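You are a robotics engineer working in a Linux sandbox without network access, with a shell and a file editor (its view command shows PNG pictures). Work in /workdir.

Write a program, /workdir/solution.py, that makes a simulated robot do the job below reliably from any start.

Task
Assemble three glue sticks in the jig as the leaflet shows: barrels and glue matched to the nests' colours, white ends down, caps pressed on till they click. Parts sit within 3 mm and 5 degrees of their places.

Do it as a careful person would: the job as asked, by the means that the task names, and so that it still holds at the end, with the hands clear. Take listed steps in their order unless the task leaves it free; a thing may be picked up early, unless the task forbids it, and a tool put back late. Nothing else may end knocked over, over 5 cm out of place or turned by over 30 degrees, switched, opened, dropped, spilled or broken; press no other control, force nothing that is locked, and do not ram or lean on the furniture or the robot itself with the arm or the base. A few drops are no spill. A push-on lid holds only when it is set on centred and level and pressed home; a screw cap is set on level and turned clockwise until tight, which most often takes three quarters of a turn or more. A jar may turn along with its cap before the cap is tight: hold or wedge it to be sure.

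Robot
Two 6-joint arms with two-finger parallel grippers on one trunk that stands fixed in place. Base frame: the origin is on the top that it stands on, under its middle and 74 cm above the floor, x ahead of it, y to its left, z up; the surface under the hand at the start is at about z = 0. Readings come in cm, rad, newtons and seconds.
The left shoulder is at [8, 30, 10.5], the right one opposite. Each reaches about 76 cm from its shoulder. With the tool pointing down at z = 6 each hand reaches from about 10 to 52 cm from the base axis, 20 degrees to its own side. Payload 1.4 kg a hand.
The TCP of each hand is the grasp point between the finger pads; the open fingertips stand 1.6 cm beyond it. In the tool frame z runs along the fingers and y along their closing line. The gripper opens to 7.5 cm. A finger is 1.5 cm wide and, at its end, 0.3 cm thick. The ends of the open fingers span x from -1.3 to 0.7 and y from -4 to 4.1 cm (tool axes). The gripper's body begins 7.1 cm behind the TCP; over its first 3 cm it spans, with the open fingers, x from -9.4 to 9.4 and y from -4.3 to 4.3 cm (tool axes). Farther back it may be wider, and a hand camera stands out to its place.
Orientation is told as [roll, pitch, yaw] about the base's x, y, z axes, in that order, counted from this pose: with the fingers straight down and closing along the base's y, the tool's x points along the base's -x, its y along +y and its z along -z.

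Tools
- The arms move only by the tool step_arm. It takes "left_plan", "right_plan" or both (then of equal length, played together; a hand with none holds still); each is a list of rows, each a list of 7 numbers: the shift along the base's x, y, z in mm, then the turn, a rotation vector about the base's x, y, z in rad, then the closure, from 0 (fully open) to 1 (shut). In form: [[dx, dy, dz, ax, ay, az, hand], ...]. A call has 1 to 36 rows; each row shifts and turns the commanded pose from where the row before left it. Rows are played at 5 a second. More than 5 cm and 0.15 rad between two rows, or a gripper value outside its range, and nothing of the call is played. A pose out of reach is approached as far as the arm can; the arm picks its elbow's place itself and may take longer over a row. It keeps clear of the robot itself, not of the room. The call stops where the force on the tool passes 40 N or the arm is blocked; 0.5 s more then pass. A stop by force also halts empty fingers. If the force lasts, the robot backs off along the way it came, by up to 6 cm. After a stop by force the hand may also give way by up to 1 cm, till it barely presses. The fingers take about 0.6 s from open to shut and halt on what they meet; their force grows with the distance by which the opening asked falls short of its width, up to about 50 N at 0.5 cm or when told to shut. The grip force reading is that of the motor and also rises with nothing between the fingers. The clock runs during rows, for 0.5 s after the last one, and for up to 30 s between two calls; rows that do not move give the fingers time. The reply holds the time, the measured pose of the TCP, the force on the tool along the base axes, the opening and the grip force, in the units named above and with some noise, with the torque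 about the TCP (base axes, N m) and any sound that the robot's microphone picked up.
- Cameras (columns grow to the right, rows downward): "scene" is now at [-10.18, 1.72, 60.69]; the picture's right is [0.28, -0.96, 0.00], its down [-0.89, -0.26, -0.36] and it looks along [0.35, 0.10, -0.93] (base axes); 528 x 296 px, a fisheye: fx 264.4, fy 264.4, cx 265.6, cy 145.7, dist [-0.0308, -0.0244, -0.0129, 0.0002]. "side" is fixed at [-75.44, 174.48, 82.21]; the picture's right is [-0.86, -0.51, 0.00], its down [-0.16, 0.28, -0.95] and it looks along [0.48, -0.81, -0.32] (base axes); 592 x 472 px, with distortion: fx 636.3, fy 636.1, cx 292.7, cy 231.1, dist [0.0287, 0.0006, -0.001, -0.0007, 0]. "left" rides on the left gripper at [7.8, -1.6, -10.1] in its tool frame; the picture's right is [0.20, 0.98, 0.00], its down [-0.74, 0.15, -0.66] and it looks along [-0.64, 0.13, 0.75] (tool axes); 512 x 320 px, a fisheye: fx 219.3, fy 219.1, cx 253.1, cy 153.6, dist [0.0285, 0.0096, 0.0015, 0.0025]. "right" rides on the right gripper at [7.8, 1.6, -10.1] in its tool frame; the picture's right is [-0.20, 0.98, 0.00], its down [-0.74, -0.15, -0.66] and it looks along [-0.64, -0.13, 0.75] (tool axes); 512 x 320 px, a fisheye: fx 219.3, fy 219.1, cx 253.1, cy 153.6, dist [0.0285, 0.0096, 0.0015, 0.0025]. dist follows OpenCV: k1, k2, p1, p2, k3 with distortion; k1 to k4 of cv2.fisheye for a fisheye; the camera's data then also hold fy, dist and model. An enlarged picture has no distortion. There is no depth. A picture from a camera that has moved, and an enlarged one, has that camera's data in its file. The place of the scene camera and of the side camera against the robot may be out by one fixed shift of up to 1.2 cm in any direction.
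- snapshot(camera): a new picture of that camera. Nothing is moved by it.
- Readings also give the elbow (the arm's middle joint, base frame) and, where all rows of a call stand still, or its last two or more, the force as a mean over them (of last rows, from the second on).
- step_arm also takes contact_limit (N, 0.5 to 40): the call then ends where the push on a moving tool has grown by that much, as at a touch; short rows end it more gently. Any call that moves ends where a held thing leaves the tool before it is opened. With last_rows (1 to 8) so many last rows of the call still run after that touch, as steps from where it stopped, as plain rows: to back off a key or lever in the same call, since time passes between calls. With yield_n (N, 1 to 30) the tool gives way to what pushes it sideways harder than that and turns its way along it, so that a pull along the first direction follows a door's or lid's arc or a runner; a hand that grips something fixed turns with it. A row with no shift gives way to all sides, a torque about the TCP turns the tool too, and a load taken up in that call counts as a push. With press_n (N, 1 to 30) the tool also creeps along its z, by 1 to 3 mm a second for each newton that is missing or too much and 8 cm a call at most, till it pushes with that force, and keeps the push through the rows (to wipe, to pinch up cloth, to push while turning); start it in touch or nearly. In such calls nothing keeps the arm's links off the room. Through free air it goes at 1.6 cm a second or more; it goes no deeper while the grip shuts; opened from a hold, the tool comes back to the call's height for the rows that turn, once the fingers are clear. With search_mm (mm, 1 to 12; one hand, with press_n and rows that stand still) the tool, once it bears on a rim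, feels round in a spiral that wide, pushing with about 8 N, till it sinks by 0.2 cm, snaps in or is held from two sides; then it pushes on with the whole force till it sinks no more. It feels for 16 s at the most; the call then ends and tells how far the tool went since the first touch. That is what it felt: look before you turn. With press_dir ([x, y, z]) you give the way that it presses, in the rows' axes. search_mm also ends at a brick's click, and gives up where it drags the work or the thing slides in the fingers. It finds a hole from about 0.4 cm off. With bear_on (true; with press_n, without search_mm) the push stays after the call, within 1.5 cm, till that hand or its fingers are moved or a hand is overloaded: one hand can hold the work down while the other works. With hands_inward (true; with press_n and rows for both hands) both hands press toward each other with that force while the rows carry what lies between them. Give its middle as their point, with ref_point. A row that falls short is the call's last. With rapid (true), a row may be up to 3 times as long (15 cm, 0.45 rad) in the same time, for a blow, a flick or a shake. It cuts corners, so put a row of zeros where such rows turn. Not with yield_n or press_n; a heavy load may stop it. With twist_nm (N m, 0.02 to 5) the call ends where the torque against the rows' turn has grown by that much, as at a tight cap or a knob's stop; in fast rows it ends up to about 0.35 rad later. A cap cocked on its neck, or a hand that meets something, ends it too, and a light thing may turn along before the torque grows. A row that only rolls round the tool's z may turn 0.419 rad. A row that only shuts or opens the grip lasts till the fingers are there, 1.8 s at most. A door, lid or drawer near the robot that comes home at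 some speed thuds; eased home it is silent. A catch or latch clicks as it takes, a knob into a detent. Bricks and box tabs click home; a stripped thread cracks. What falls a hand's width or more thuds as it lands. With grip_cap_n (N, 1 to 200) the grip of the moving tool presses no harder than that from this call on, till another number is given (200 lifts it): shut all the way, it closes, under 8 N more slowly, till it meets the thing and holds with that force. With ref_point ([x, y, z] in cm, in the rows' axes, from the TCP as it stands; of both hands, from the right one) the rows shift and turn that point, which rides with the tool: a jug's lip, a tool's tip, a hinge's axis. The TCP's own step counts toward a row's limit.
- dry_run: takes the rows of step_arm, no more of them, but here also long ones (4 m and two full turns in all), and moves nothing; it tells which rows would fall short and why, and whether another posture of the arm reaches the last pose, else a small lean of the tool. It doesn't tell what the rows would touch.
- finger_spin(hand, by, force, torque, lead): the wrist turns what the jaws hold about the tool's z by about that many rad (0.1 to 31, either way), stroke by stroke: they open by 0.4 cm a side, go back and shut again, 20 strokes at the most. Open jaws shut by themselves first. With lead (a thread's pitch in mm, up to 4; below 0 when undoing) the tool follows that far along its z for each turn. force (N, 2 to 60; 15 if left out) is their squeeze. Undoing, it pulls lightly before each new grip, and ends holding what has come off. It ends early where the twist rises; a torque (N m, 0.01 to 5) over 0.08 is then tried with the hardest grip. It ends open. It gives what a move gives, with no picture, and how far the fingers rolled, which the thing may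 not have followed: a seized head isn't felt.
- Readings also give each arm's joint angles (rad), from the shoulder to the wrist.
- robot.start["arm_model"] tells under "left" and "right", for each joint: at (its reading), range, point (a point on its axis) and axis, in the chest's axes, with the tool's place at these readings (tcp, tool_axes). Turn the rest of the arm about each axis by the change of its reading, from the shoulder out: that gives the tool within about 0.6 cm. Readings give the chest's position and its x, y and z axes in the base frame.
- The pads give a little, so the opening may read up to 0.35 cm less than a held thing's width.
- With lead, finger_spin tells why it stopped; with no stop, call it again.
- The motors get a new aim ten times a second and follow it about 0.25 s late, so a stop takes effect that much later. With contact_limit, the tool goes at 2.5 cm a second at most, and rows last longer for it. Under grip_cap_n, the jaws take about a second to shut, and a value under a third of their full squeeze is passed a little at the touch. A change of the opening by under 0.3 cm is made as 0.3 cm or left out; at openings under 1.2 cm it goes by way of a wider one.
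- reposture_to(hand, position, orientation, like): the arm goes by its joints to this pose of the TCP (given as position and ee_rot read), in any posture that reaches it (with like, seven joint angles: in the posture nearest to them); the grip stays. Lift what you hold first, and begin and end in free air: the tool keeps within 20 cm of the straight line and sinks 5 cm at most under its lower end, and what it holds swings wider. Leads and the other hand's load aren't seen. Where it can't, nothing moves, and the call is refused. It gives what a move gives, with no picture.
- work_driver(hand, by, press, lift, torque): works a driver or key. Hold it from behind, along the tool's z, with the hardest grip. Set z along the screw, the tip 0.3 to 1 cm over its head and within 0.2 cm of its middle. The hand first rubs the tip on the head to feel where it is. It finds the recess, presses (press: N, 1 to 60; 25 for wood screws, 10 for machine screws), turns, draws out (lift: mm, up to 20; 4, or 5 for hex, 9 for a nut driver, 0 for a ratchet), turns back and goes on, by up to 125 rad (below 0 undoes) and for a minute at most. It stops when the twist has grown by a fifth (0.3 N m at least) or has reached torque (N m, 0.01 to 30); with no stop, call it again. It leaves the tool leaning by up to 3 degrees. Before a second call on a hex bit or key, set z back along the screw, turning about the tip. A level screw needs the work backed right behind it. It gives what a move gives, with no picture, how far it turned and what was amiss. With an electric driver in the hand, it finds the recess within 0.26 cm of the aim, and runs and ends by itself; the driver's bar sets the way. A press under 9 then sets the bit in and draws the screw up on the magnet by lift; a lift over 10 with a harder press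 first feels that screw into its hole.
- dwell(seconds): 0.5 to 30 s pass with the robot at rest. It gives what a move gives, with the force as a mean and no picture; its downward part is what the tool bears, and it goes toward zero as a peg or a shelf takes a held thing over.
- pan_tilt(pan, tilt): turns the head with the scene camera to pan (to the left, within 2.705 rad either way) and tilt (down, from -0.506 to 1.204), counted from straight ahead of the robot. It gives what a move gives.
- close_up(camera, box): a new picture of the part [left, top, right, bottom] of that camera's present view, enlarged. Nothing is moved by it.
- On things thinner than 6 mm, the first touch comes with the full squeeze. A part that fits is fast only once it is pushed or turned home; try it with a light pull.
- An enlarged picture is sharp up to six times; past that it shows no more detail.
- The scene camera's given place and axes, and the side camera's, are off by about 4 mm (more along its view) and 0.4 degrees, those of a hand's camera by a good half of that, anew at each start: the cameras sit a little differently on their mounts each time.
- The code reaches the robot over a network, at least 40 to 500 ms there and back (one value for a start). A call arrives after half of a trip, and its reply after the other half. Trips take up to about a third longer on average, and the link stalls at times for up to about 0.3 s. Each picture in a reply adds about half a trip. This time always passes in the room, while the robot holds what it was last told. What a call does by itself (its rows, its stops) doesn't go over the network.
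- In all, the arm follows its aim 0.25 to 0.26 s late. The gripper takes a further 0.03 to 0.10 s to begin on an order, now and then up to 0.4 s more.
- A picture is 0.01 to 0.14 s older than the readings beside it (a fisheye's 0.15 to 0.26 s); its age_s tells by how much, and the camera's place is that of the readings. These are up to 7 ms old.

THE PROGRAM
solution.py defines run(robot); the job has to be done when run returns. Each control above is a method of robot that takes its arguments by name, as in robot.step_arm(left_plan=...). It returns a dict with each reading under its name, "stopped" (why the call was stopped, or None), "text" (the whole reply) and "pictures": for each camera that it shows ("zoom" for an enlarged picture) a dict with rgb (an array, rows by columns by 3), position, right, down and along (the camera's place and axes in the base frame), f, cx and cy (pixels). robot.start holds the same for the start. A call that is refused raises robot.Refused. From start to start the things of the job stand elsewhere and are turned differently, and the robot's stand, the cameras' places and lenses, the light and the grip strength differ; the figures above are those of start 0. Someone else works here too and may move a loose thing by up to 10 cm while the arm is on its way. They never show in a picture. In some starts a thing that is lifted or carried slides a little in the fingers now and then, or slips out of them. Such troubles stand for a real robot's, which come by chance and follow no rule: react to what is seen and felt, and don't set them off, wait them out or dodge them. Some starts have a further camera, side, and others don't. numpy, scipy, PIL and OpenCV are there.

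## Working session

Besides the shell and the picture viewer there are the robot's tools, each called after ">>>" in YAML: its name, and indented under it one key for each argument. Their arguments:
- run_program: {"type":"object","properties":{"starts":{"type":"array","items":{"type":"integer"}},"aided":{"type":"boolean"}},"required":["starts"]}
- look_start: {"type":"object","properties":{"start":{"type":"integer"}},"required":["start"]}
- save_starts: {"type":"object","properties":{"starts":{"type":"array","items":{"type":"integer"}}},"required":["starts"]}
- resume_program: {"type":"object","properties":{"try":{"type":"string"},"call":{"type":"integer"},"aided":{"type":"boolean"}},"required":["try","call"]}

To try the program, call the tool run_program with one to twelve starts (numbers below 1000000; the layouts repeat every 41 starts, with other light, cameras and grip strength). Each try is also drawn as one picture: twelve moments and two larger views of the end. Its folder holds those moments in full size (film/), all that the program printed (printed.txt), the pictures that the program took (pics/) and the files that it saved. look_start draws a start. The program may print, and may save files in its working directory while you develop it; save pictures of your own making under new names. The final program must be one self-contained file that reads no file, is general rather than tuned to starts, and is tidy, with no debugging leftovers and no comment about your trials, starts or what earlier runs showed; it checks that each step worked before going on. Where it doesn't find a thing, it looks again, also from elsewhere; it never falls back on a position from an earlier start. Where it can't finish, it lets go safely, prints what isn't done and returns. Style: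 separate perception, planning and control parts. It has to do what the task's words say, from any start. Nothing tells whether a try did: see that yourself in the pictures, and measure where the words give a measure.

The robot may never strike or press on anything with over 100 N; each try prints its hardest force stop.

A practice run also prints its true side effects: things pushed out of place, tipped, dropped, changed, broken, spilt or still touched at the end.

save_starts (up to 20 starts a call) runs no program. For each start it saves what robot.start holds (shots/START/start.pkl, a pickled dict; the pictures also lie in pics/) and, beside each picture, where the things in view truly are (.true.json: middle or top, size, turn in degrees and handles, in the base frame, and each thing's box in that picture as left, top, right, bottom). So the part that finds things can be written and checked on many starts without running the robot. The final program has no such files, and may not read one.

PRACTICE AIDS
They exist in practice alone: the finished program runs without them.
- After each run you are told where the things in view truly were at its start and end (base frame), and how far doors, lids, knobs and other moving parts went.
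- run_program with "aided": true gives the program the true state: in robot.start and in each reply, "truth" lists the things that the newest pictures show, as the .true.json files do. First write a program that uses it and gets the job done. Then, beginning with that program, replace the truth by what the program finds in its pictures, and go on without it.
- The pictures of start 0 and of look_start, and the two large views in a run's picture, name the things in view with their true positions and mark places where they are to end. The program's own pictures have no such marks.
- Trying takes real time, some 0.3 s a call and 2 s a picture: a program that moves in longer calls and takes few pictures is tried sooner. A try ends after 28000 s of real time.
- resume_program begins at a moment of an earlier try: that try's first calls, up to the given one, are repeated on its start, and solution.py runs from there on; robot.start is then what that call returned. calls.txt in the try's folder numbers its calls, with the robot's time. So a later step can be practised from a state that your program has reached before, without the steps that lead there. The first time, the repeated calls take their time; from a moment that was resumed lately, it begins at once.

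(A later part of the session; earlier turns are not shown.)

```bash
cd /workdir; cat dev/p3_plan.py
```

```text
# ======================================================================================
# Planning
# ======================================================================================

FULL_OPENING = 7.5
LIFT = 5.0                # height from which a grasp is approached and to which a hand withdraws
JOINT_MARGIN = 0.1


def signed_angle(axis, start, end):
    """The turn about an axis that takes one vector as near as possible to another."""
    along = np.sum(start * axis, -1) * np.sum(end * axis, -1)
    return np.arctan2(np.cross(start, end) @ axis, np.sum(start * end, -1) - along)


def spun(axis, angles, vectors):
    return (turn(np.multiply.outer(angles, axis)) @ vectors[..., None])[..., 0]


class Chain:
    """Kinematics of an arm with a base joint, three parallel pitch joints, a yaw and a roll joint."""

    def __init__(self, start, side):
        model, chest = start["arm_model"][side], np.array(start["chest position"])
        self.used = [i for i, (low, high) in enumerate(model["range"]) if high > low]
        self.home, self.limits, self.axes = (np.array(model[key], float)[self.used] for key in ("at", "range", "axis"))
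        self.axes = unit(self.axes)
        self.points = np.array(model["point"])[self.used] + chest
        self.home_tool = make_pose(model["tcp"] + chest, nearest_rotation(np.transpose(model["tool_axes"])))
        self.wrist = self.points[4] + self.axes[4] * (self.axes[4] @ (self.points[5] - self.points[4]))

    def links(self, joints):
        """For each joint the motion, from the start posture, of the link that follows it."""
        motions, total = [], np.eye(4)
        for i, (axis, point) in enumerate(zip(self.axes, self.points)):
            rotation = turn(np.multiply.outer(joints[..., i] - self.home[i], axis))
            total = total @ make_pose(point - rotation @ point, rotation)
            motions.append(total)
        return motions

    def tool(self, joints):
        return self.links(joints)[-1] @ self.home_tool

    def joints_for(self, poses):
        """Closed-form inverse kinematics; a pose beyond reach gives a stretched elbow."""
        base, pitch, _, _, yaw, roll = self.axes
        foot, shoulder, elbow, hinge = self.points[:4]
        move = poses @ inverse(self.home_tool)
        wrist = carry(move, [self.wrist])[..., 0, :] - foot
        d_base = signed_angle(base, self.wrist - foot, wrist)
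        pointing, sideways = (spun(base, -d_base, move[..., :3, :3] @ axis) for axis in (roll, yaw))
        d_pitch = signed_angle(pitch, roll, pointing)
        d_yaw = signed_angle(yaw, roll, spun(pitch, -d_pitch, pointing))
        d_roll = signed_angle(roll, yaw, spun(yaw, -d_yaw, spun(pitch, -d_pitch, sideways)))
        span = foot + spun(base, -d_base, wrist) + spun(pitch, d_pitch, hinge - self.wrist) - shoulder
        upper, fore = elbow - shoulder, hinge - elbow
        cosine = (norm(span) ** 2 - upper @ upper - fore @ fore) / (2 * norm(upper) * norm(fore))
        d_elbow = np.arccos(np.clip(cosine, -1, 1)) - signed_angle(pitch, upper, fore)
        d_shoulder = signed_angle(pitch, upper + spun(pitch, d_elbow, fore), span)
        joints = self.home + np.stack([d_base, d_shoulder, d_elbow, d_pitch - d_shoulder - d_elbow, d_yaw, d_roll], -1)
        middle = self.limits.mean(1)
        return middle + (joints - middle + np.pi) % (2 * np.pi) - np.pi

    def margin(self, joints):
        """Distance from the joint limits and from the stretched elbow."""
        limits = np.minimum(joints - self.limits[:, 0], self.limits[:, 1] - joints).min(-1)
        return np.minimum(limits, joints[..., 2] - 0.3)


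class Calibration:
    """Where a hand and its camera truly are, learned from the camera's sightings of the jig."""
    SIGMAS = np.array([0.035] * 6 + [0.012] * 6           # joint offsets and their slopes
                      + [0.7, 0.7, 0.2] + [0.003] * 3     # place of the arm
                      + [0.17] * 3 + [0.005] * 3)         # seat of the camera
    FLOOR = np.diag([0.05] * 3 + [0.002] * 3) ** 2        # what the model does not explain

    def __init__(self, chain):
        self.chain, self.sightings = chain, []
        self.values, self.covariance = np.zeros(len(self.SIGMAS)), np.diag(self.SIGMAS ** 2)

    def _terms(self, values, joints):
        offsets = values[:6] + values[6:12] * (joints - self.chain.home)
        return offsets, motion(values[12:18], self.chain.points[0]), motion(values[18:], np.zeros(3))

    def correction(self, joints, values=None):
        """The motion from the hand's pose as read to its true pose."""
        offsets, place, _ = self._terms(self.values if values is None else values, joints)
        return place @ self.chain.tool(joints + offsets) @ inverse(self.chain.tool(joints))

    def camera(self, joints, as_read, values=None):
        values = self.values if values is None else values
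        return self.correction(joints, values) @ as_read @ self._terms(values, joints)[2]

    def links(self, joints):
        offsets, place, _ = self._terms(self.values, joints)
        return [place @ link for link in self.chain.links(joints + offsets)]

    def joints_for(self, poses):
        """The joint readings at which the hand truly has these poses."""
        joints = self.chain.joints_for(inverse(motion(self.values[12:18], self.chain.points[0])) @ poses)
        return joints - self._terms(self.values, joints - self.values[:6])[0]

    def add(self, joints, as_read, seen, covariance):
        weight = np.linalg.cholesky(np.linalg.inv(covariance + self.FLOOR)).T
        self.sightings.append((joints, as_read, seen, weight))
        joints, as_read, seen, weights = map(np.array, zip(*self.sightings))

        def residuals(sigmas):
            miss = twist_between(self.camera(joints, as_read, sigmas * self.SIGMAS), seen)
            return np.concatenate([(weights @ miss[..., None]).ravel(), sigmas])

        fit = least_squares(residuals, self.values / self.SIGMAS, loss="soft_l1", f_scale=2.5, max_nfev=8)
        self.values = fit.x * self.SIGMAS
        self.covariance = np.linalg.inv(fit.jac.T @ fit.jac) * np.outer(self.SIGMAS, self.SIGMAS)


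class Body:
    """An arm's shape: balls for keeping clear of things, solids for what it hides and obstructs."""
    # Balls of one finger as (x, distance from its inner face, z, radius) in the tool frame.
    FINGER = np.array([(0.3, 0.15, 1.3, 0.35), (-0.3, 0.15, 1.1, 0.35), (0.3, 0.4, 0.0, 0.5), (-1.3, 0.4, -0.1, 0.5),
                       (0.1, 0.7, -1.5, 0.8), (-2.2, 0.7, -1.5, 0.8), (-0.2, 1.2, -3.3, 1.3), (-3.6, 1.2, -3.5, 1.3),
                       (-0.7, 1.9, -5.5, 2.2), (-4.3, 1.9, -5.7, 2.2), (-7.9, 1.9, -6.2, 2.2)])
    HAND = np.array([(x, y, -7.6, 2.0) for x in (-8.2, -4.4, -0.4) for y in (-4.2, 0, 4.2)]
                    + [(-4.4, 0, -10, 3.8), (-4.4, 0, -13.5, 3.8), (-8, 0, -10, 2.5)])
    FINGER_CORNERS = np.array([(0.85, 0, 1.65), (0.85, 0.35, 1.65), (-0.4, 0, 1.65), (-0.4, 0.35, 1.65),
                               (0.9, 0, -6), (0.9, 3.4, -5.5), (0.9, 3.4, -6.5), (-8.5, 0, -6), (-8.5, 3.4, -6)])

    def __init__(self, calibration, camera_in_tool):
        self.calibration, self.camera_in_tool, chain = calibration, camera_in_tool, calibration.chain
        foot, shoulder, elbow, hinge, yaw_point, _ = chain.points
        housing = camera_in_tool[:3, 3] - 1.5 * axis_of(camera_in_tool)
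        stalk = np.linspace((0, 0, -12.7), housing, 5)[:-1]
        self.hand = np.vstack([self.HAND, np.c_[stalk, np.full(4, 1.3)], [*housing, 2.2]])
        motor = chain.wrist + 1.65 * (yaw_point - chain.wrist)
        self.limbs = [(1, shoulder, elbow, 5.0), (2, elbow, hinge, 5.5), (3, chain.wrist, motor, 5.0)]
        self.pedestal = Solid.rod(foot * [1, 1, 0], shoulder * UP + foot * [1, 1, 0] + 3 * UP, 6.0)
        self.mount = Solid.box(make_pose(foot * [1, 1, 0]), (-4.5, 4.5), (-10.5, 10.5), (0, 1.8))

    def fingers(self, tool, opening):
        return [Solid(carry(tool, (self.FINGER_CORNERS + opening / 2 * EY) * [1, side, 1])) for side in (-1, 1)]

    def solids(self, joints, opening):
        links = self.calibration.links(joints)
        tool = links[-1] @ self.calibration.chain.home_tool
        limbs = [Solid.rod(*carry(links[link], [start - 3 * unit(end - start), end + 3 * unit(end - start)]), radius)
                 for link, start, end, radius in self.limbs]
        return [*limbs, Solid.box(tool, (-9.5, 1), (-6.5, 6.5), (-9, -6)), *self.fingers(tool, opening),
                Solid.rod(*carry(tool, [(-4.4, 0, -8), (-4.4, 0, -17)]), 3.3),
                Solid.rod(*carry(tool, self.hand[[-5, -1], :3]), 1.4)]

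    def clearance(self, joints, obstacles, opening, load=()):
        """The least distance of the arm from the bench, the obstacles and itself; `load` are held balls."""
        links = self.calibration.links(joints)
        finger = self.FINGER + [0, opening / 2, 0, 0]
        balls = np.vstack([self.hand, finger, finger * [1, -1, 1, 1], np.reshape(load, (-1, 4))])
        centres, radii = [carry(links[-1] @ self.calibration.chain.home_tool, balls[:, :3])], [balls[:, 3]]
        for link, start, end, radius in self.limbs:
            centres.append(carry(links[link], np.linspace(start, end, int(norm(end - start) / 6) + 2)[link == 1:]))
            radii.append(np.full(centres[-1].shape[-2], radius))
        shoulder, elbow = np.moveaxis(carry(links[1], self.limbs[0][1:3]), -2, 0)[..., None, :]
        outer, outer_radii = np.concatenate([centres[0], centres[3]], -2), np.concatenate([radii[0], radii[3]])
        share = np.clip(np.sum((outer - shoulder) * unit(elbow - shoulder), -1) / norm(elbow - shoulder), 0, 1)
        own = np.minimum(norm(outer - shoulder - share[..., None] * (elbow - shoulder)) - self.limbs[0][3],
                         np.minimum(self.pedestal.distance(outer), self.mount.distance(outer))) - outer_radii
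        centres, radii = np.concatenate(centres, -2), np.concatenate(radii)
        gaps = centres[..., 2] - radii
        for solid in obstacles:
            near = ((centres > solid.low - 9) & (centres < solid.high + 9)).all(-1)
            gaps[near] = np.minimum(gaps[near], solid.distance(centres[near]) - np.broadcast_to(radii, near.shape)[near])
        return np.minimum(gaps.min(-1), own.min(-1))


def tool_rotation(azimuth, tilt):
    """Fingers leaning from straight down towards an azimuth, closing level, camera underneath."""
    return (turn(np.multiply.outer(azimuth, UP)) @ turn(np.multiply.outer(tilt, -EY))) @ np.diag([-1.0, 1.0, -1.0])


def load_balls(shape, in_tool):
    levels = np.linspace(0.6 * shape.radius, shape.length - 0.6 * shape.radius, int(shape.length / 1.5) + 1)
    return np.c_[carry(in_tool, np.outer(levels, UP)), np.full(len(levels), 1.1 * shape.radius)]


def plan_path(body, start, goal, obstacles, opening, load=(), wanted=2.0):
    """Joint waypoints from start to goal on a lazily checked roadmap, or None."""
    chain, random = body.calibration.chain, np.random.default_rng(0)

    def clearance(joints):
        wrist = carry(chain.links(joints)[-1], [chain.wrist])[..., 0, :] - chain.points[0]
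        ahead = spun(chain.axes[0], joints[..., 0] - chain.home[0], unit((chain.wrist - chain.points[0]) * [1, 1, 0]))
        return np.minimum(body.clearance(joints, obstacles, opening, load), np.sum(wrist * ahead, -1) - 5)

    ends = np.array([start, goal])
    end_gaps = clearance(ends)

    def free(joints):
        ways = np.abs(joints[:, None] - ends).max(-1)
        return clearance(joints) >= np.minimum(wanted, (end_gaps - 0.25 + 7 * ways).min(1))

    lifted = [chain.joints_for(raised(chain.tool(ends), height) @ make_pose(rotation=turn(lean * EY)))
              for height in (4, 9, 15) for lean in (0, -0.3, -0.6)]
    along = start + random.uniform(0, 1, (260, 1)) * (goal - start)
    nodes = np.vstack([*lifted, along + random.normal(0, 1, (260, 6)) * random.uniform(0.1, 0.6, (260, 1))])
    nodes = nodes[chain.margin(nodes) > JOINT_MARGIN]
    nodes = np.vstack([ends, nodes[free(nodes)][:70]])
    lengths = norm((nodes[:, None] - nodes) * [1.5, 1.5, 1.2, 0.8, 0.8, 0.5]) + 0.15
    checked = set()
    for _ in range(400):
        previous = dijkstra(lengths, directed=False, indices=1, return_predecessors=True)[1]
        if previous[0] < 0:
            return None
        route = [0]
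        while route[-1] != 1:
            route.append(previous[route[-1]])
        for a, b in zip(route, route[1:]):
            if (a, b) not in checked:
                if not free(np.linspace(nodes[a], nodes[b], int(lengths[a, b] / 0.035) + 2)).all():
                    lengths[a, b] = lengths[b, a] = 0
                    break
                checked.add((a, b))
        else:
            return nodes[route[1:]]
    return None


@dataclass(frozen=True)
class Handling:
    """How a kind of part is gripped and put in."""
    heights: tuple        # grasp points along the axis, the best first
    tilt: float           # best angle between the fingers and the part's axis
    opening: float        # of the fingers around it
    force: float          # of the grip, N
    mouth: float          # height of the rim that it goes into or over
    gaps: tuple           # heights above that rim at which it is lined up
    depth: float          # how far the hand takes it in
    rise: float           # how far the hand comes straight down, and goes up again


HANDLING = {
    "barrel": Handling((5.2, 6.2, 4.4), 0.9, 5.0, 25, JigModel.RIM, (1.8, 0.7), 1.5, 5.0),
    "core": Handling((7.3, 6.3), 0.55, 4.6, 14, JigModel.FLOOR + 10.4, (1.8, 0.7), 4.2, 6.5),
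    "cap": Handling((2.3, 1.7), 0.3, 5.4, 30, JigModel.FLOOR + 10.4, (2.4, 0.6), 1.7, 4.5),
}
TILTS = np.radians(np.arange(-115, 116, 5))
SPINS = make_pose(rotation=turn(np.outer(np.radians(np.arange(0, 360, 10)), UP)))


@dataclass
class Transfer:
    """One way to take a part and put it down; the poses are the hand's."""
    side: str
    cost: float
    above: np.ndarray
    grasp: np.ndarray
    release: np.ndarray


def posture_cost(body, poses, obstacles, opening, load=()):
    """Cost of hand poses: small with room to spare, infinite if out of reach or touching something."""
    joints = body.calibration.joints_for(poses)
    margin, cost = body.calibration.chain.margin(joints), np.full(poses.shape[:-2], np.inf)
    usable = margin > JOINT_MARGIN
    if usable.any():
        gap = body.clearance(joints[usable], obstacles, opening, load)
        cost[usable] = np.where(gap > 0.1, 2 * ramp(gap, 1.6, 0) ** 2 + 2 * ramp(margin[usable], 0.4, 0) ** 2, np.inf)
    return cost


def descent_options(body, poses, obstacles, opening, rise, leans):
    """Cost of coming down to each hand pose, and from where; `leans` may ease the wrist up there."""
    cost, above = posture_cost(body, poses, obstacles, opening), poses.copy()
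    usable = np.isfinite(cost)
    if usable.any():
        ways = [[raised(poses[usable], share * rise) @ make_pose(rotation=turn(share * lean * EY)) for share in (0.5, 1)]
                for lean in leans]
        costs = np.array([0.4 * sum(posture_cost(body, stop, obstacles, opening) for stop in way) + abs(lean)
                          for lean, way in zip(leans, ways)])
        cost[usable] += costs.min(0)
        above[usable] = np.array([way[1] for way in ways])[costs.argmin(0), np.arange(usable.sum())]
    return cost, above


def grips(kind):
    """Hand poses (height, tilt) in a part's frame; a flat grip is shallow, to spare the fingertips."""
    points = np.array(HANDLING[kind].heights)[:, None, None] * UP - np.outer(np.sin(TILTS) ** 3, EX) * 0.7
    return make_pose(points, tool_rotation(np.zeros_like(TILTS), TILTS))


class GripTable:
    """For each arm and each grip of a part, the best way for the hand to stand and what it costs."""

    def __init__(self, bodies, part, obstacles, in_jig=False):
        handling, self.kind, self.sides, rows = HANDLING[part.kind], part.kind, list(bodies), []
        poses = axial_pose(origin(part.pose), axis_of(part.pose)) @ SPINS @ grips(part.kind)[:, :, None]
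        slant = np.abs(poses[..., 2, 1])
        tried = (slant < 0.3) & (in_jig | (angle_between(axis_of(poses), -UP) < 1.25))
        rise, leans = (handling.rise, [0.0]) if in_jig else (LIFT, [0.0, -0.17, -0.34])
        for side, body in bodies.items():
            cost, above = np.full(slant.shape, np.inf), poses.copy()
            cost[tried], above[tried] = descent_options(body, poses[tried], obstacles[side], handling.opening, rise, leans)
            outward = unit((origin(poses) - body.calibration.chain.points[0]) * [1, 1, 0])
            cost += 6 * slant + (1.5 if in_jig else 0.2) * np.sum(poses[..., :3, 1] * outward, -1) ** 2
            best = (*np.indices(cost.shape[:2]), cost.argmin(-1))
            rows.append((cost[best], poses[best], above[best]))
        self.cost, self.poses, self.above = map(np.array, zip(*rows))
        self.cost += 0.2 * np.arange(len(handling.heights))[:, None] + in_jig * 1.5 * np.abs(TILTS - handling.tilt)

    def transfer_to(self, target):
        """The cheapest transfer from this pose of the part to another."""
        total = self.cost + target.cost
        best = np.unravel_index(total.argmin(), total.shape)
        return Transfer(self.sides[best[0]], total[best], self.above[best], self.poses[best], target.poses[best])


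def staging_poses(part, spots, bases):
    """Poses in which a part may rest on the bench between two grips, at a few well spread spots."""
    chosen, shape = [], part.shape
    for spot in sorted(spots, key=lambda spot: min(abs(norm((spot - base)[:2]) - 24) for base in bases)):
        if len(chosen) < 8 and all(norm(spot - other) > 7 for other in chosen):
            chosen.append(spot)
    for spot in chosen:
        yield make_pose(spot)
        for axis in heading(np.arange(8) * np.pi / 4):
            yield axial_pose(spot + shape.radius * UP - shape.length / 2 * axis, axis)


def plan_relay(bodies, part, source, target, spots, obstacles):
    """The best way to set a part down for a new grip: the cost of both legs, the first leg and the pose."""
    bases, options = [body.calibration.chain.points[0] for body in bodies.values()], [(np.inf, None, None)]
    for pose in staging_poses(part, spots, bases):
        stage = GripTable(bodies, part.moved_to(pose), obstacles)
        first = source.transfer_to(stage)
        options.append((first.cost + stage.transfer_to(target).cost, first, pose))
    return min(options, key=lambda option: option[0])


def plan_views(body, jig, obstacles, count=3):
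    """Postures, unlike each other, in which the hand camera sees the jig from its long side."""
    places = grid((-20, 1, 4), (-24, 25, 4), (17, 26, 4))
    rotations = tool_rotation(*grid((-1.2, 1.3, 0.3), (0.15, 1.0, 0.2)).T)
    poses = make_pose(carry(jig, places)[:, None], rotations).reshape(-1, 4, 4)
    sight = carry(inverse(poses @ body.camera_in_tool), [origin(jig)])[:, 0]
    along_jig = np.abs(unit(origin(poses @ body.camera_in_tool) - origin(jig)) @ jig[:3, 1])
    framed = (angle_between(sight, np.array([0, -0.27, 1])) < 0.22) & (norm(sight) < 36) & (along_jig < 0.62)
    joints, along_jig = body.calibration.joints_for(poses[framed]), along_jig[framed]
    usable = (body.calibration.chain.margin(joints) > 0.2) & (body.clearance(joints, obstacles, FULL_OPENING) > 4)
    joints, merit, views = joints[usable], -along_jig[usable], []
    while len(views) < min(count, len(joints)):
        views.append(joints[merit.argmax()])
        merit = norm(joints[:, None] - views).min(1) - 0.7 * along_jig[usable]
    return views
```

```bash
cd /workdir; cat dev/p4_ctrl.py; cat dev/p9_dev.py
```

```text
# ======================================================================================
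# Control
# ======================================================================================

class Setback(Exception):
    """A step did not work; the bench has to be looked at anew."""


class Camera:
    """Takes whole pictures and close-ups; `correct` turns a camera pose as read into the true one."""

    def __init__(self, robot, name, correct):
        self.robot, self.name, self.correct = robot, name, correct
        self.lens, self.gains = Lens(robot.start["pictures"][name]), np.ones(3)

    def whole(self):
        return self._view(self.robot.snapshot(camera=self.name)["pictures"][self.name])

    def close_up(self, pose, points, margin):
        """An enlarged view of some points and what lies within `margin` of them, for the camera at `pose`."""
        local = carry(inverse(pose), points)
        pixels = self.lens.project(np.vstack([local + margin * way for way in (EX, -EX, EY, -EY)]))
        pixels = np.clip(pixels, 0, self.lens.size - 1)
        side = np.clip(np.ptp(pixels, axis=0).max(), 86, self.lens.size.min() - 1)
        corner = np.clip((pixels.min(0) + pixels.max(0) - side) / 2, 0, self.lens.size - 1 - side)
        box = [int(value) for value in (*corner, *(corner + side))]
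        return self._view(self.robot.close_up(camera=self.name, box=box)["pictures"]["zoom"])

    def _view(self, picture):
        return View(picture, self.correct(camera_pose(picture)), self.gains)


class Head:
    """The scene camera; its error of place is found from the jig."""
    TILT = 0.95

    def __init__(self, robot):
        self.robot, self.pan, self.error = robot, None, np.eye(4)
        self.camera = Camera(robot, "scene", lambda as_read: self.error @ as_read)

    def face(self, pan):
        if pan != self.pan:
            self.robot.pan_tilt(pan=pan, tilt=self.TILT)
            self.pan = pan


class Arm:
    """Moves one arm in true poses, as its calibration gives them."""
    ROW_SHIFT, ROW_TURN, MAX_ROWS = 3.6, 0.13, 36
    TUCKED = (-0.3, 1.85, 1.2, np.pi / 2, 0.0)    # joints from the shoulder on
    PARKED = (0.45, 1.45, 0.9, np.pi / 2, 0.0)

    def __init__(self, robot, side):
        self.robot, self.side, self.reading, self.closure = robot, side, robot.start, 0.0
        self.chain = Chain(robot.start, side)
        self.calibration = Calibration(self.chain)
        self.body = Body(self.calibration, inverse(self.as_read) @ camera_pose(robot.start["pictures"][side]))
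        self.camera = Camera(robot, side, lambda as_read: self.calibration.camera(self.joints, as_read))

    def read(self, name):
        return np.array(self.reading[f"{self.side}_{name}"], float)

    @property
    def joints(self):
        return self.read("joint angles")[self.chain.used]

    @property
    def width(self):
        return float(self.read("grip_width"))

    @property
    def as_read(self):
        rotation = Rotation.from_euler("xyz", self.read("ee_rot")).as_matrix()
        return make_pose(self.read("position"), rotation @ np.diag([-1.0, 1.0, -1.0]))

    @property
    def pose(self):
        return self.calibration.correction(self.joints) @ self.as_read

    @property
    def camera_as_read(self):
        return self.as_read @ self.body.camera_in_tool

    def look(self, points, margin):
        return self.camera.close_up(self.camera.correct(self.camera_as_read), points, margin)

    def fingers(self):
        return self.body.fingers(self.pose, self.width + 0.1)

    def solids(self):
        return [self.body.pedestal, self.body.mount, *self.body.solids(self.joints, self.width)]

    def posture(self, azimuth, joints):
        """Joints with the arm swung to an azimuth, counted to its own side."""
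        outward = heading(np.copysign(azimuth, self.chain.points[0][1]))
        swung = signed_angle(self.chain.axes[0], self.chain.wrist - self.chain.points[0], outward)
        return np.array([self.chain.home[0] + swung, *joints])

    def play(self, twists, rest=0, **options):
        """Plays rows of shifts and turns, then `rest` still rows; tells whether nothing stopped them."""
        twists = np.vstack([np.reshape(twists, (-1, 6)), np.zeros((rest, 6))])
        rows = np.c_[10 * twists[:, :3], twists[:, 3:], np.full(len(twists), self.closure)]
        for chunk in np.array_split(rows, -(-len(rows) // self.MAX_ROWS)):
            self.reading = self.robot.step_arm(**{f"{self.side}_plan": chunk.tolist()}, **options)
            if self.reading["stopped"]:
                return False
        return True

    def follow(self, waypoints):
        """Moves through joint waypoints, easing in and out."""
        corners = np.vstack([self.joints, waypoints])
        dense = np.vstack([np.linspace(a, b, 60) for a, b in zip(corners, corners[1:])])
        poses = self.chain.tool(dense)
        steps = twist_between(poses[:-1], poses[1:])
        effort = np.max([norm(steps[:, :3]) / self.ROW_SHIFT, norm(steps[:, 3:]) / self.ROW_TURN,
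                         np.abs(np.diff(dense, axis=0)).max(1) / self.ROW_TURN], 0)
        progress = np.r_[0, np.cumsum(effort)]
        pace = np.r_[0.3, 0.65, np.ones(max(int(progress[-1]) - 1, 1)), 0.65, 0.3]
        marks = np.r_[0, np.cumsum(pace)] * progress[-1] / pace.sum()
        poses = self.chain.tool(np.transpose([np.interp(marks, progress, column) for column in dense.T]))
        if not self.play(twist_between(poses[:-1], poses[1:])):
            raise Setback(f"the {self.side} arm was stopped on its way: {self.reading['stopped']}")

    def travel(self, goal, obstacles, load=()):
        """Moves to a posture on a way that keeps clear of the obstacles."""
        for wanted in (2.5, 1.2):
            path = plan_path(self.body, self.joints, goal, obstacles, self.width, load, wanted)
            if path is not None:
                return self.follow(path)
        raise Setback(f"the {self.side} arm finds no free way")

    def miss(self, target):
        """The twist, in read poses, that is left to a true pose."""
        correction = self.calibration.correction(self.calibration.joints_for(target))
        return twist_between(self.as_read, inverse(correction) @ target)

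    def move(self, target, stride=1.5, **options):
        """Moves in a straight line; tells whether nothing stopped it."""
        twist = self.miss(target)
        count = int(max(norm(twist[:3]) / stride, norm(twist[3:]) / 0.07)) + 1
        return self.play([twist / count] * count, **options)

    def settle(self, target, point, tolerance, tries=8):
        """Works against the joints' friction until a point of the hand's frame is where the target has it."""
        for _ in range(tries):
            off = norm(carry(target, [point]) - carry(self.pose, [point]))[0]
            if off < tolerance and norm(self.miss(target)[3:]) < 0.012:
                return
            if not self.move(target):
                raise Setback(f"the {self.side} hand was stopped: {self.reading['stopped']}")

    def open(self, width):
        self.closure = 1 - width / FULL_OPENING
        self.play([], rest=2)

    def shut(self, force):
        self.closure = 1.0
        self.play([], rest=5, grip_cap_n=force)




# ---------------- development wrapper (not part of the final program) ----------------
import pickle as _pk, builtins as _bi, traceback as _tb, sys as _sys
np.set_printoptions(precision=2,suppress=True,linewidth=220)
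_out=open('out.txt','w');_LOG=dict(calls=[],fits=[]);_STATE=dict(n=0,t=0.0,truth=None,pic=None)
def dbg(*a): _bi.print(f"[{_STATE['n']:4d} {_STATE['t']:5.0f}]",*a,file=_out,flush=True)
def print(*a): dbg('PRINT',*a);_bi.print(f"[{_STATE['n']}]",*a)
_STD=('clock','left_','right_','chest','head pan')
class _Rec:
    def __init__(s,robot): s._r=robot;s.start=robot.start;s.Refused=robot.Refused
    def __getattr__(s,name):
        f=getattr(s._r,name)
        def call(**kw):
            r=f(**kw);_STATE['n']+=1;_STATE['t']=r.get('clock',_STATE['t'])
            if r.get('truth'): _STATE['truth']=r['truth']
            pics={k:{a:b for a,b in v.items() if a!='rgb'} for k,v in r.get('pictures',{}).items()}
            if pics: _STATE['k']=_STATE.get('k',-1)+1;_STATE['pic']=(_STATE['n'],_STATE['k'],list(pics.values())[0])
            _LOG['calls'].append((_STATE['n'],name,kw,{k:v for k,v in r.items() if k not in('pictures','arm_model')},pics))
            ex=[l for l in r['text'].split('\n') if not l.startswith(_STD) and 'joints allow' not in l and l.strip()]
            if ex and not pics: dbg('   >>',name,' | '.join(ex)[:400])
            return r
        return call
_View_init=View.__init__
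def _vi(s,picture,pose,gains): _View_init(s,picture,pose,gains);s.pic=_STATE['pic'];s.gains=gains;s.truth=_STATE['truth']
View.__init__=_vi
_RM_init=RoundModel.__init__
def _ri(s,kind,colour): _RM_init(s,kind,colour);s.key=(kind,colour)
RoundModel.__init__=_ri
def _true_part(truth,kind,colour,near):
    c=[t for t in truth or [] if t['name'].endswith(kind) and (colour is None or t['name'].startswith(colour))]
    return min(c,key=lambda t:norm(np.array(t['centre'])-near)) if c else None
_locate=locate
def locate(view,model,guess,blinds=()):
    S=_locate(view,model,guess,blinds);key=getattr(model,'key',None) or ('jig',model.colours);who=_sys._getframe(1).f_code.co_name
    _LOG['fits'].append(dict(who=who,pic=view.pic,pose=view.pose,gains=view.gains,key=key,guess=(guess.pose,guess.pivot,guess.spread),
        blinds=[(b.normals.astype('f4'),b.offsets.astype('f4')) for b in blinds_near(view,model,guess,blinds)],result=vars(S),truth=view.truth,t=_STATE['t']))
    tw=twist_between(guess.pose,S.pose);extra=''
    if key[0]=='jig' and who=='find_jig': _STATE['J']=S.pose
    if key[0]!='jig':
        c=origin(S.pose)+model.shape.length/2*axis_of(S.pose);t=_true_part(view.truth,*key,c)
        extra=f' centre {c} tilt {np.degrees(angle_between(axis_of(S.pose),UP)):.1f}'
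        if t: extra+=f" true {t['centre']} {t['tilt']}"
    dbg(f"  {'ok ' if S.sure else 'NO '}{who} {key[0]} {key[1] if key[0]!='jig' else ''} like {S.likeness:.2f} sup {S.support:.2f} n {S.count} d {tw[:3]} {np.degrees(norm(tw[3:])):.1f}deg{extra}")
    return S
def _trace(cls,name,show=lambda s,a,r:''):
    f=getattr(cls,name)
    def g(s,*a,**k):
        try: r=f(s,*a,**k)
        except Setback as e: dbg(f'{name} raised',e);raise
        dbg(name,show(s,a,r));return r
    setattr(cls,name,g)
_trace(Lookout,'find_jig',lambda s,a,r:(r,s.bench and origin(s.bench.jig),s.bench and round(s.bench.jig[1,0],4),s.bench and s.bench.jig_model.colours,s.head.camera.gains,origin(s.head.error)))
_trace(Lookout,'survey',lambda s,a,r:(f'leaflet {None if s.bench.leaflet is None else np.r_[origin(s.bench.leaflet)[:2],np.degrees(s.bench.leaflet[1,0])]} spots {len(s.staging)} '+'; '.join(f'{p} {p.centre.round(1)}' for p in s.bench.loose)))
_trace(Hand,'calibrate',lambda s,a,r:(np.degrees(s.arm.calibration.values[:6]),s.arm.camera.gains))
_trace(Hand,'take',lambda s,a,r:f'{s.arm.side} {a[0]} cost {a[1].cost:.1f} w {s.arm.width} gamma {np.degrees(angle_between(-axis_of(s.in_tool),UP)):.0f} in_tool {origin(s.in_tool)}')
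_trace(Hand,'line_up',lambda s,a,r:f'off {origin(s.held().pose)-r} tilt {np.degrees(angle_between(axis_of(s.held().pose),UP)):.1f} mouth-nest {r-s.bench.nests[a[0]]} in_tool {origin(s.in_tool)}')
_trace(Hand,'lower',lambda s,a,r:f'short {r:.2f} off {origin(s.held().pose)-a[0]} F {s.arm.read("force")}')
_trace(Hand,'press',lambda s,a,r:f'{r} off {origin(s.held().pose)-a[0]} F {s.arm.read("force")}')
_trace(Hand,'set_down',lambda s,a,r:f'{origin(a[0])} {axis_of(a[0])}')
_settle=Arm.settle
def _st(s,target,point,*a,**k):
    n=_STATE['n'];_settle(s,target,point,*a,**k);dbg('    settle',_STATE['n']-n,'calls, off mm',10*(carry(s.pose,[point])-carry(target,[point]))[0],f'{np.degrees(norm(s.miss(target)[3:])):.1f}deg')
Arm.settle=_st
_run=run
def run(robot):
    _LOG['start']={k:v for k,v in robot.start.items() if k!='pictures'};_LOG['start']['pictures']={k:{a:(b if a!='rgb' else np.zeros(np.shape(b)[:2]+(0,))) for a,b in v.items()} for k,v in robot.start['pictures'].items()}
    try: _run(_Rec(robot))
    except Exception:
        dbg(_tb.format_exc());_bi.print(_tb.format_exc()[-900:])
    finally: _pk.dump(_LOG,open('log.pkl','wb'))
```

```bash
cd /workdir; cat dev/p5_task.py
```

```text
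# ======================================================================================
# The job
# ======================================================================================

KINDS = ("barrel", "core", "cap")
VIEWPOINTS = ((0.0, 2.2), (0.45, 2.45), (-0.45, 1.9))    # pan of the head, azimuth of the parked arms


class Lookout:
    """Keeps the knowledge of the bench up to date with the head camera."""

    def __init__(self, head, arms):
        self.head, self.arms, self.bench, self.staging = head, arms, None, []

    def robot_solids(self):
        return [Bench.POLE_FOOT, *itertools.chain(*(arm.solids() for arm in self.arms.values()))]

    def find_jig(self):
        """Finds the jig, reads its labels, and corrects the camera's place and colours by it."""
        camera, blinds = self.head.camera, self.robot_solids()
        view = camera.whole()
        rough, _ = find_fixture(view, JigModel(), grid((16, 44, 0.9), (-40, 40, 0.9), (-0.4, 0.45, 0.1)), blinds)
        view = camera.close_up(view.pose, carry(rough, JigModel.plate_points()), 4)
        guess = Guess(rough, 0.7 * np.eye(3), [0.004 * EX, 0.004 * EY, 0.04 * UP])
        seen = locate(view, JigModel(), guess, blinds)
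        if not seen.sure:
            return False
        jig = level_poses(np.array([*origin(seen.pose)[:2], np.arctan2(seen.pose[1, 0], seen.pose[0, 0])]))
        self.bench, camera.gains = Bench(jig, read_labels(view, seen.pose)), white_gains(view, seen.pose)
        self.head.error = make_pose(origin(jig) - origin(seen.pose))
        return True

    def survey(self):
        """Finds the leaflet and the parts that are still loose."""
        bench, view, blinds = self.bench, self.head.camera.whole(), self.robot_solids()
        places = grid((26, 58, 1.2), (-46, 46, 1.5), (-0.6, 0.65, 0.075))
        leaflet, score = find_fixture(view, LeafletModel(), places, blinds + bench.nest_solids)
        if score > 0.45:
            bench.leaflet = leaflet
        known, bench.loose = bench.loose, []
        for kind in KINDS:
            missing = [colour for colour in bench.nests if (kind, colour) not in bench.placed]
            for colour, count in [(None, len(missing))] if kind == "cap" else [(colour, 1) for colour in missing]:
                self._find_parts(view, kind, colour, count, known, blinds)
        self.staging = bench.free_spots(view, blinds + bench.solids())

    def _find_parts(self, view, kind, colour, count, known, blinds):
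        bench, goal = self.bench, len(self.bench.loose) + count
        for rough in likely_parts(view, kind, colour, bench.spots, blinds + bench.solids(), 2 * count + 2 if count else 0):
            if len(bench.loose) == goal:
                break
            if any(norm(rough.centre - part.centre) < 2 for part in bench.loose):
                continue
            part = next((part for part in known if str(part) == str(rough) and norm(part.centre - rough.centre) < 1
                         and angle_between(axis_of(part.pose), axis_of(rough.pose)) < 0.3), None)
            if part is None:
                near = self.head.camera.close_up(view.pose, [rough.centre], 8)
                guess = rough.guess(0.6, 0.2 if rough.upright else 0.5, 0.012, 0.15)
                seen = locate(near, rough.model, guess, blinds + bench.solids())
                if not seen.sure:
                    continue
                part = rough.moved_to(seen.pose)
            bench.loose.append(part)
            bench.note_holder(part)

    def is_home(self, kind, colour):
        """Whether the part is seen sitting where it belongs."""
        part = self.bench.seated(kind, colour)
        view = self.head.camera.whole()
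        view = self.head.camera.close_up(view.pose, [self.bench.nests[colour] + 7 * UP], 7)
        seen = locate(view, part.model, part.guess(0.15, 0.5, 0.02), self.robot_solids() + self.bench.solids())
        return True


class Hand:
    """What one arm does with a part."""

    def __init__(self, arm, other, bench):
        self.arm, self.other, self.bench = arm, other, bench
        self.part = self.in_tool = None

    def obstacles(self, *without):
        return self.bench.obstacles(*without) + self.other.solids()

    def travel(self, pose):
        load = load_balls(self.part.shape, self.in_tool) if self.part else ()
        self.arm.travel(self.arm.calibration.joints_for(pose), self.obstacles(), load)

    def calibrate(self):
        """Learns the arm's errors from a few views of the jig."""
        arm, jig, good = self.arm, self.bench.jig, 0
        for joints in plan_views(arm.body, jig, self.obstacles(), 6):
            arm.travel(joints, self.obstacles())
            doubt = 0.3 if good else 1.0
            view = arm.look(carry(jig, JigModel.plate_points()), 2 + 3 * doubt)
            guess = Guess(jig, 0.9 * doubt * np.eye(3), 0.045 * doubt * np.eye(3), view.eye)
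            seen = locate(view, self.bench.jig_model, guess, arm.fingers() + [part.solid for part in self.bench.loose])
            if seen.sure and seen.support > 0.7:
                arm.calibration.add(arm.joints, arm.camera_as_read, jig @ inverse(seen.pose) @ view.pose, seen.covariance)
                arm.camera.gains = arm.camera.gains if good else white_gains(view, seen.pose)
                good += 1
            if good == 3:
                break
        if not good:
            raise Setback(f"the {arm.side} hand's camera does not find the jig")

    def sight(self, part, across):
        """The part where the hand's camera finds it."""
        view = self.arm.look(carry(part.pose, [(0, 0, 0), (0, 0, part.shape.length)]), part.shape.radius + 2.5 * across)
        guess = part.guess(across, 0.25, 0.015, 0.1 * across)
        seen = locate(view, part.model, guess, self.arm.fingers() + self.bench.solids(part))
        if not seen.sure:
            raise Setback(f"the {part} is not where it was")
        return seen.pose

    def take(self, part, transfer):
        """Goes to the part, finds it from close by, grips it and lifts it."""
        arm, handling = self.arm, HANDLING[part.kind]
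        arm.open(handling.opening)
        self.travel(transfer.above)
        above, grasp = inverse(part.pose) @ transfer.above, inverse(part.pose) @ transfer.grasp
        part.pose = self.sight(part, 0.7)
        arm.settle(part.pose @ above, np.zeros(3), 0.2, tries=3)
        part.pose = self.sight(part, 0.3)
        if not arm.move(raised(part.pose @ grasp, 1.2), contact_limit=12):
            raise Setback(f"the hand met something above the {part}")
        arm.settle(part.pose @ grasp, np.zeros(3), 0.12, tries=4)
        arm.shut(handling.force)
        self.bench.loose = [other for other in self.bench.loose if other is not part]
        self.part, self.in_tool = part, inverse(grasp)
        self.check_grip()
        arm.move(part.pose @ above)
        self.check_grip()

    def check_grip(self):
        if abs(self.arm.width + 0.15 - 2 * self.part.shape.radius) > 0.35:
            part, self.part = self.part, None
            raise Setback(f"the {part} is not in the fingers")

    def held(self):
        return self.part.moved_to(self.arm.pose @ self.in_tool)

    def measure_grip(self, view, blinds, doubt):
        """Finds how the part sits in the fingers."""
        hand = self.arm.pose
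        x, y, z = hand[:3, :3].T
        lean = np.cross(y, axis_of(self.held().pose))
        guess = Guess(self.held().pose, [0.3 * doubt * x, 0.15 * y, 0.3 * doubt * z], [0.04 * doubt * y, 0.012 * lean], origin(hand))
        seen = locate(view, self.part.model, guess, self.arm.fingers() + blinds)
        if seen.sure:
            self.in_tool = inverse(hand) @ seen.pose
        return seen.sure

    def hand_pose_for(self, pose):
        """The hand pose, near the present one, that gives the held part this foot and axis."""
        now = self.held().pose
        return make_pose(origin(pose), swing(axis_of(now), axis_of(pose)) @ now[:3, :3]) @ inverse(self.in_tool)

    def find_mouth(self, view, colour):
        """The middle of the rim that the held part goes into or over, as the view has it."""
        bench, mouth = self.bench, self.bench.nests[colour] + HANDLING[self.part.kind].mouth * UP
        blinds = self.arm.fingers() + [self.held().solid]
        if self.part.kind == "barrel":
            pose, model = bench.jig, bench.jig_model
            blinds += [part.solid for part in [*bench.placed.values(), *bench.loose]]
        else:
            barrel = bench.placed["barrel", colour]
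            pose, model = barrel.pose, barrel.model
            blinds += bench.solids(barrel)
        seen = locate(view, model, Guess(pose, np.diag([0.2, 0.2, 0.12]), 0.005 * np.eye(3), mouth), blinds)
        return carry(seen.pose @ inverse(pose), [mouth])[0] if seen.sure else None

    def line_up(self, colour):
        """Brings the part's lower end over the mouth by eye, step by step; returns the mouth."""
        arm, handling = self.arm, HANDLING[self.part.kind]
        mouth = self.bench.nests[colour] + handling.mouth * UP
        for gap in (*handling.gaps, handling.gaps[-1], handling.gaps[-1]):
            held = self.held()
            view = arm.look([mouth - 2.5 * UP, *carry(held.pose, [(0, 0, 0), (0, 0, held.shape.length)])], 2.6)
            gripped, seen = self.measure_grip(view, [], 1.0), self.find_mouth(view, colour)
            mouth = mouth if seen is None else seen
            off = origin(self.held().pose) - mouth
            if gripped and seen is not None and norm(off[:2]) < 0.06 and off[2] < handling.gaps[-1] + 0.3:
                break
            arm.settle(self.hand_pose_for(make_pose(mouth + gap * UP)), origin(self.in_tool), 0.04)
            self.check_grip()
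        return mouth

    def lower(self, foot, limit):
        """Lowers the part's lower end straight down to a point; tells by how much it stays above it."""
        arm = self.arm
        for _ in range(14):
            height = (origin(self.held().pose) - foot)[2]
            if height < 0.15:
                break
            stride = 0.45 if height > HANDLING[self.part.kind].depth - 0.8 else 1.0
            if not arm.move(self.hand_pose_for(make_pose(foot + max(height - stride, 0) * UP)), 0.5, contact_limit=limit):
                break
            if (origin(self.held().pose) - foot)[2] > height - 0.1 and arm.read("force")[2] > limit:
                break
        return (origin(self.held().pose) - foot)[2]

    def press(self, foot):
        """Presses the cap down until it clicks."""
        arm = self.arm
        for _ in range(14):
            twist = arm.miss(self.hand_pose_for(make_pose(foot)))
            twist[2] = -0.45
            stopped = not arm.play([twist], rest=2)
            if "click" in arm.reading["text"] or stopped or arm.read("force")[2] > 34:
                break
        clicked = "click" in arm.reading["text"]
        for _ in range(10):
            if arm.read("force")[2] < 4:
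                break
            twist = arm.miss(self.hand_pose_for(make_pose(foot)))
            twist[2] = 0.6
            arm.play([twist])
        return clicked

    def put_in(self, colour, release):
        """Carries the part to its stick, puts it in or on, and withdraws."""
        arm, handling = self.arm, HANDLING[self.part.kind]
        self.measure_grip(arm.look([origin(arm.pose), origin(self.held().pose)], 4), [], 1.5)
        self.travel(raised(release, handling.rise))
        self.check_grip()
        mouth = self.line_up(colour)
        short = self.lower(mouth - handling.depth * UP, 8)
        if self.part.kind == "cap":
            self.press(mouth - handling.depth * UP)
        elif short > handling.depth - 0.8:
            arm.move(raised(arm.pose, 2))
            raise Setback(f"the {self.part} does not go in")
        self.let_go(handling.rise)

    def set_down(self, pose, release):
        """Puts the part down on the bench."""
        self.travel(raised(release, 3))
        self.check_grip()
        self.measure_grip(self.arm.look([origin(self.arm.pose), origin(self.held().pose)], 4), [], 1.5)
        self.arm.settle(self.hand_pose_for(raised(pose, 0.7)), np.zeros(3), 0.15, tries=3)
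        self.arm.move(self.hand_pose_for(raised(pose, -0.4)), 0.25, contact_limit=4)
        self.bench.loose.append(self.part.moved_to(pose))
        self.let_go(3.5)

    def let_go(self, rise):
        self.arm.open(HANDLING[self.part.kind].opening)
        self.part = None
        self.arm.move(raised(self.arm.pose, rise))

    def park(self, azimuth):
        goal = self.arm.posture(azimuth, Arm.PARKED)
        if np.abs(goal - self.arm.joints).max() > 0.1:
            self.arm.travel(goal, self.obstacles())


class Job:
    """The order of the work and the answers to setbacks."""

    def __init__(self, robot):
        self.head, self.arms = Head(robot), {side: Arm(robot, side) for side in ("left", "right")}
        self.lookout, self.hands = Lookout(self.head, self.arms), {}

    @property
    def bench(self):
        return self.lookout.bench

    def prepare(self):
        pan, azimuth = VIEWPOINTS[0]
        self.head.face(pan)
        for arm in self.arms.values():
            arm.follow([[arm.joints[0], *Arm.TUCKED], arm.posture(azimuth, Arm.TUCKED), arm.posture(azimuth, Arm.PARKED)])
        if not self.lookout.find_jig():
            raise Setback("the jig is not found")
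        self.lookout.survey()
        left, right = self.arms.values()
        self.hands = {"left": Hand(left, right, self.bench), "right": Hand(right, left, self.bench)}
        for hand in self.hands.values():
            hand.calibrate()
            hand.park(azimuth)

    def stand_back(self):
        for hand in self.hands.values():
            hand.park(VIEWPOINTS[0][1])

    def fit(self, kind, colour):
        """One attempt to bring a part home, or to a place from which it can be."""
        bench, handling = self.bench, HANDLING[kind]
        parts = [part for part in bench.loose if part.kind == kind and part.colour in (colour, None)]
        if not parts:
            raise Setback(f"no {kind} is found for the {colour} stick")
        bodies = {side: arm.body for side, arm in self.arms.items()}
        under = [bench.placed[below, colour] for below in KINDS[:2] if kind == "cap"]
        inside = parts[0].moved_to(make_pose(bench.nests[colour] + (handling.mouth - handling.depth) * UP))
        target = GripTable(bodies, inside, {side: hand.obstacles(*under) for side, hand in self.hands.items()}, True)
        around = [{side: hand.obstacles(part) for side, hand in self.hands.items()} for part in parts]
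        sources = [GripTable(bodies, part, obstacles) for part, obstacles in zip(parts, around)]
        part, source, obstacles = min(zip(parts, sources, around), key=lambda option: option[1].transfer_to(target).cost)
        transfer, stage = source.transfer_to(target), None
        if transfer.cost > 4.5:
            cost, first, pose = plan_relay(bodies, part, source, target, self.lookout.staging, obstacles)
            if cost + 1.5 < transfer.cost:
                transfer, stage = first, pose
        if not np.isfinite(transfer.cost):
            raise Setback(f"no hand can bring the {part} to the jig")
        hand = self.hands[transfer.side]
        hand.take(part, transfer)
        if stage is None:
            hand.put_in(colour, transfer.release)
            bench.placed[kind, colour] = bench.seated(kind, colour)
        else:
            hand.set_down(stage, transfer.release)

    def assemble(self):
        for kind in KINDS:
            for colour in sorted(self.bench.nests, key=lambda colour: self.bench.nests[colour][1]):
                for _ in range(4):
                    self.lookout.survey()
                    try:
                        self.fit(kind, colour)
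                    except Setback as setback:
                        print(f"Setback: {setback}")
                        for hand in self.hands.values():
                            if hand.part:
                                return
                    self.stand_back()
                    if (kind, colour) in self.bench.placed:
                        part = self.bench.placed.pop((kind, colour))
                        self.lookout.is_home(kind, colour)
                        self.bench.placed[kind, colour] = part
                        break
                else:
                    return


def run(robot):
    job = Job(robot)
    job.prepare()
    job.assemble()
```

```bash
cd /workdir; cat dev/devlib.py dev/show.py dev/sub.py; cat dev/e5.py; ls runs; ls runs/012_start0 runs/011_start17
```

```text
import pickle,json,glob,time,sys,os
def load_parts(*names):
    return ''.join(open(f'/workdir/dev/{f}.py').read() for f in names)
def overlay(view,items,blinds=(),size=None,text=''):
    im=np.ascontiguousarray(np.clip(view.image,0,255).astype(np.uint8)[:,:,::-1])
    for model,pose,col in items:
        e=model.edges(pose,view.eye);vis=e.facing&view.shows(e.points,blinds)
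        for p in view.project(e.points)[vis]: cv2.circle(im,(int(p[0]*16),int(p[1]*16)),16,col,-1,cv2.LINE_AA,4)
    if size:
        s=size/max(im.shape[:2]);im=cv2.resize(im,None,fx=s,fy=s,interpolation=cv2.INTER_AREA)
        out=np.zeros((size,size,3),np.uint8);out[:im.shape[0],:im.shape[1]]=im[:size,:size];im=out
    for k,t in enumerate(text.split('\n')): cv2.putText(im,t,(3,13+14*k),0,0.45,(0,0,255),1,cv2.LINE_AA)
    return im
def sheet(ims,n,path='/workdir/view/m.png'):
    ims=list(ims)
    while len(ims)%n: ims.append(ims[0]*0)
    cv2.imwrite(path,np.vstack([np.hstack(ims[i:i+n]) for i in range(0,len(ims),n)]))
def truth(i):
    T={}
    for f in glob.glob(f'/workdir/shots/{i%41}/pics/*.true.json'):
        for t in json.load(open(f))['things']: T[(t['name'],tuple(t['centre']))]=t
    return list(T.values())
# python3 dev/show.py RUNGLOB [filter-expr] [size] [cols] [refit]
exec(open('/workdir/dev/devlib.py').read());exec(load_parts('p1_base','p2_see','p2b_survey','p3_plan'))
np.set_printoptions(precision=2,suppress=True,linewidth=200)
def load_run(g):
    run=sorted(glob.glob('/workdir/runs/'+g+'*'))[-1];return run,pickle.load(open(run+'/log.pkl','rb'))
def pic_files(run):
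    num=lambda p:int(os.path.basename(p).split('_')[0])
    return sorted([p for p in glob.glob(run+'/pics/*.png') if num(p)>0],key=num)
def rebuild(run,f):
    n,k,meta=f['pic'];pic=dict(meta,rgb=cv2.imread(pic_files(run)[k])[:,:,::-1].copy())
    v=View(pic,f['pose'],f['gains']);m=JigModel(f['key'][1]) if f['key'][0]=='jig' else RoundModel(*f['key'])
    g=Guess(f['guess'][0],[],[],f['guess'][1]);g.spread=f['guess'][2];bl=[]
    for nn,oo in f['blinds']:
        b=Solid.__new__(Solid);b.normals,b.offsets=nn,oo;bl.append(b)
    return v,m,g,bl
if __name__=='__main__':
    run,L=load_run(sys.argv[1]);flt=sys.argv[2] if len(sys.argv)>2 else 'True';size=int(sys.argv[3]) if len(sys.argv)>3 else 320;cols=int(sys.argv[4]) if len(sys.argv)>4 else 1600//size
    ims=[]
    for f in L['fits']:
        S=Sighting(**f['result']);n=f['pic'][0];who=f['who'];kind,colour=f['key'];sure=S.sure
        if not eval(flt): continue
        v,m,g,bl=rebuild(run,f)
        if len(sys.argv)>5: S=locate(v,m,g,bl)
        ims.append(overlay(v,[(m,S.pose,(0,0,255) if S.sure else (255,0,255))],bl,size,f"{n} {who} {kind}\nl{S.likeness:.2f} s{S.support:.2f} n{S.count}"))
    print(len(ims));sheet(ims[:30],min(cols,len(ims)))
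def sub(f,a,b,n=1):
    f='/workdir/dev/'+f+'.py';s=open(f).read();assert s.count(a)>=1,('missing',f,a);assert n==0 or s.count(a)==n,('count',s.count(a),f,a);open(f,'w').write(s.replace(a,b))
def between(f,a,b,new):
    f='/workdir/dev/'+f+'.py';s=open(f).read();i=s.index(a);j=s.index(b,i+1) if b else len(s);open(f,'w').write(s[:i]+new+s[j:])
import pickle
def run(robot):
    job=Job(robot);job.head.face(0.0);L=[]
    for arm in job.arms.values():
        arm.follow([[arm.joints[0], *Arm.TUCKED], arm.posture(2.2, Arm.TUCKED), arm.posture(2.2, Arm.PARKED)])
    r=robot.snapshot(camera='scene');T=r['truth'];p=r['pictures']['scene'];pose=camera_pose(p);L.append(p)
    job.head.camera._view=lambda pic:pic
    yj=[t for t in T if t['name']=='blue stick barrel'][0]['centre'][1]-29
    for c in ([28,yj,2],[29,yj+29,2],*[np.mean([t['centre'] for t in T if t['name'].endswith(k)],0) for k in('core','cap')]):
        L.append(job.head.camera.close_up(pose,[c],14))
    pickle.dump(dict(pics=L,truth=T,start={k:v for k,v in robot.start.items() if k!='pictures'},cams={k:{a:b for a,b in v.items()} for k,v in robot.start['pictures'].items() if k!='side'},read={s:a.reading for s,a in job.arms.items()}),open('scene.pkl','wb'))
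002_start1
005_start0
006_start0
007_start0
007_start13
007_start17
008_start17
009_start17
010_start17
011_start17
012_start0
012_start1
012_start12
012_start19
012_start2
012_start29
012_start3
012_start33
012_start34
012_start39
012_start4
012_start5
runs/011_start17:
calls.txt
film
film.png
log.pkl
out.txt
pics
printed.txt
solution.py

runs/012_start0:
calls.txt
film
film.png
pics
printed.txt
scene.pkl
solution.py
```

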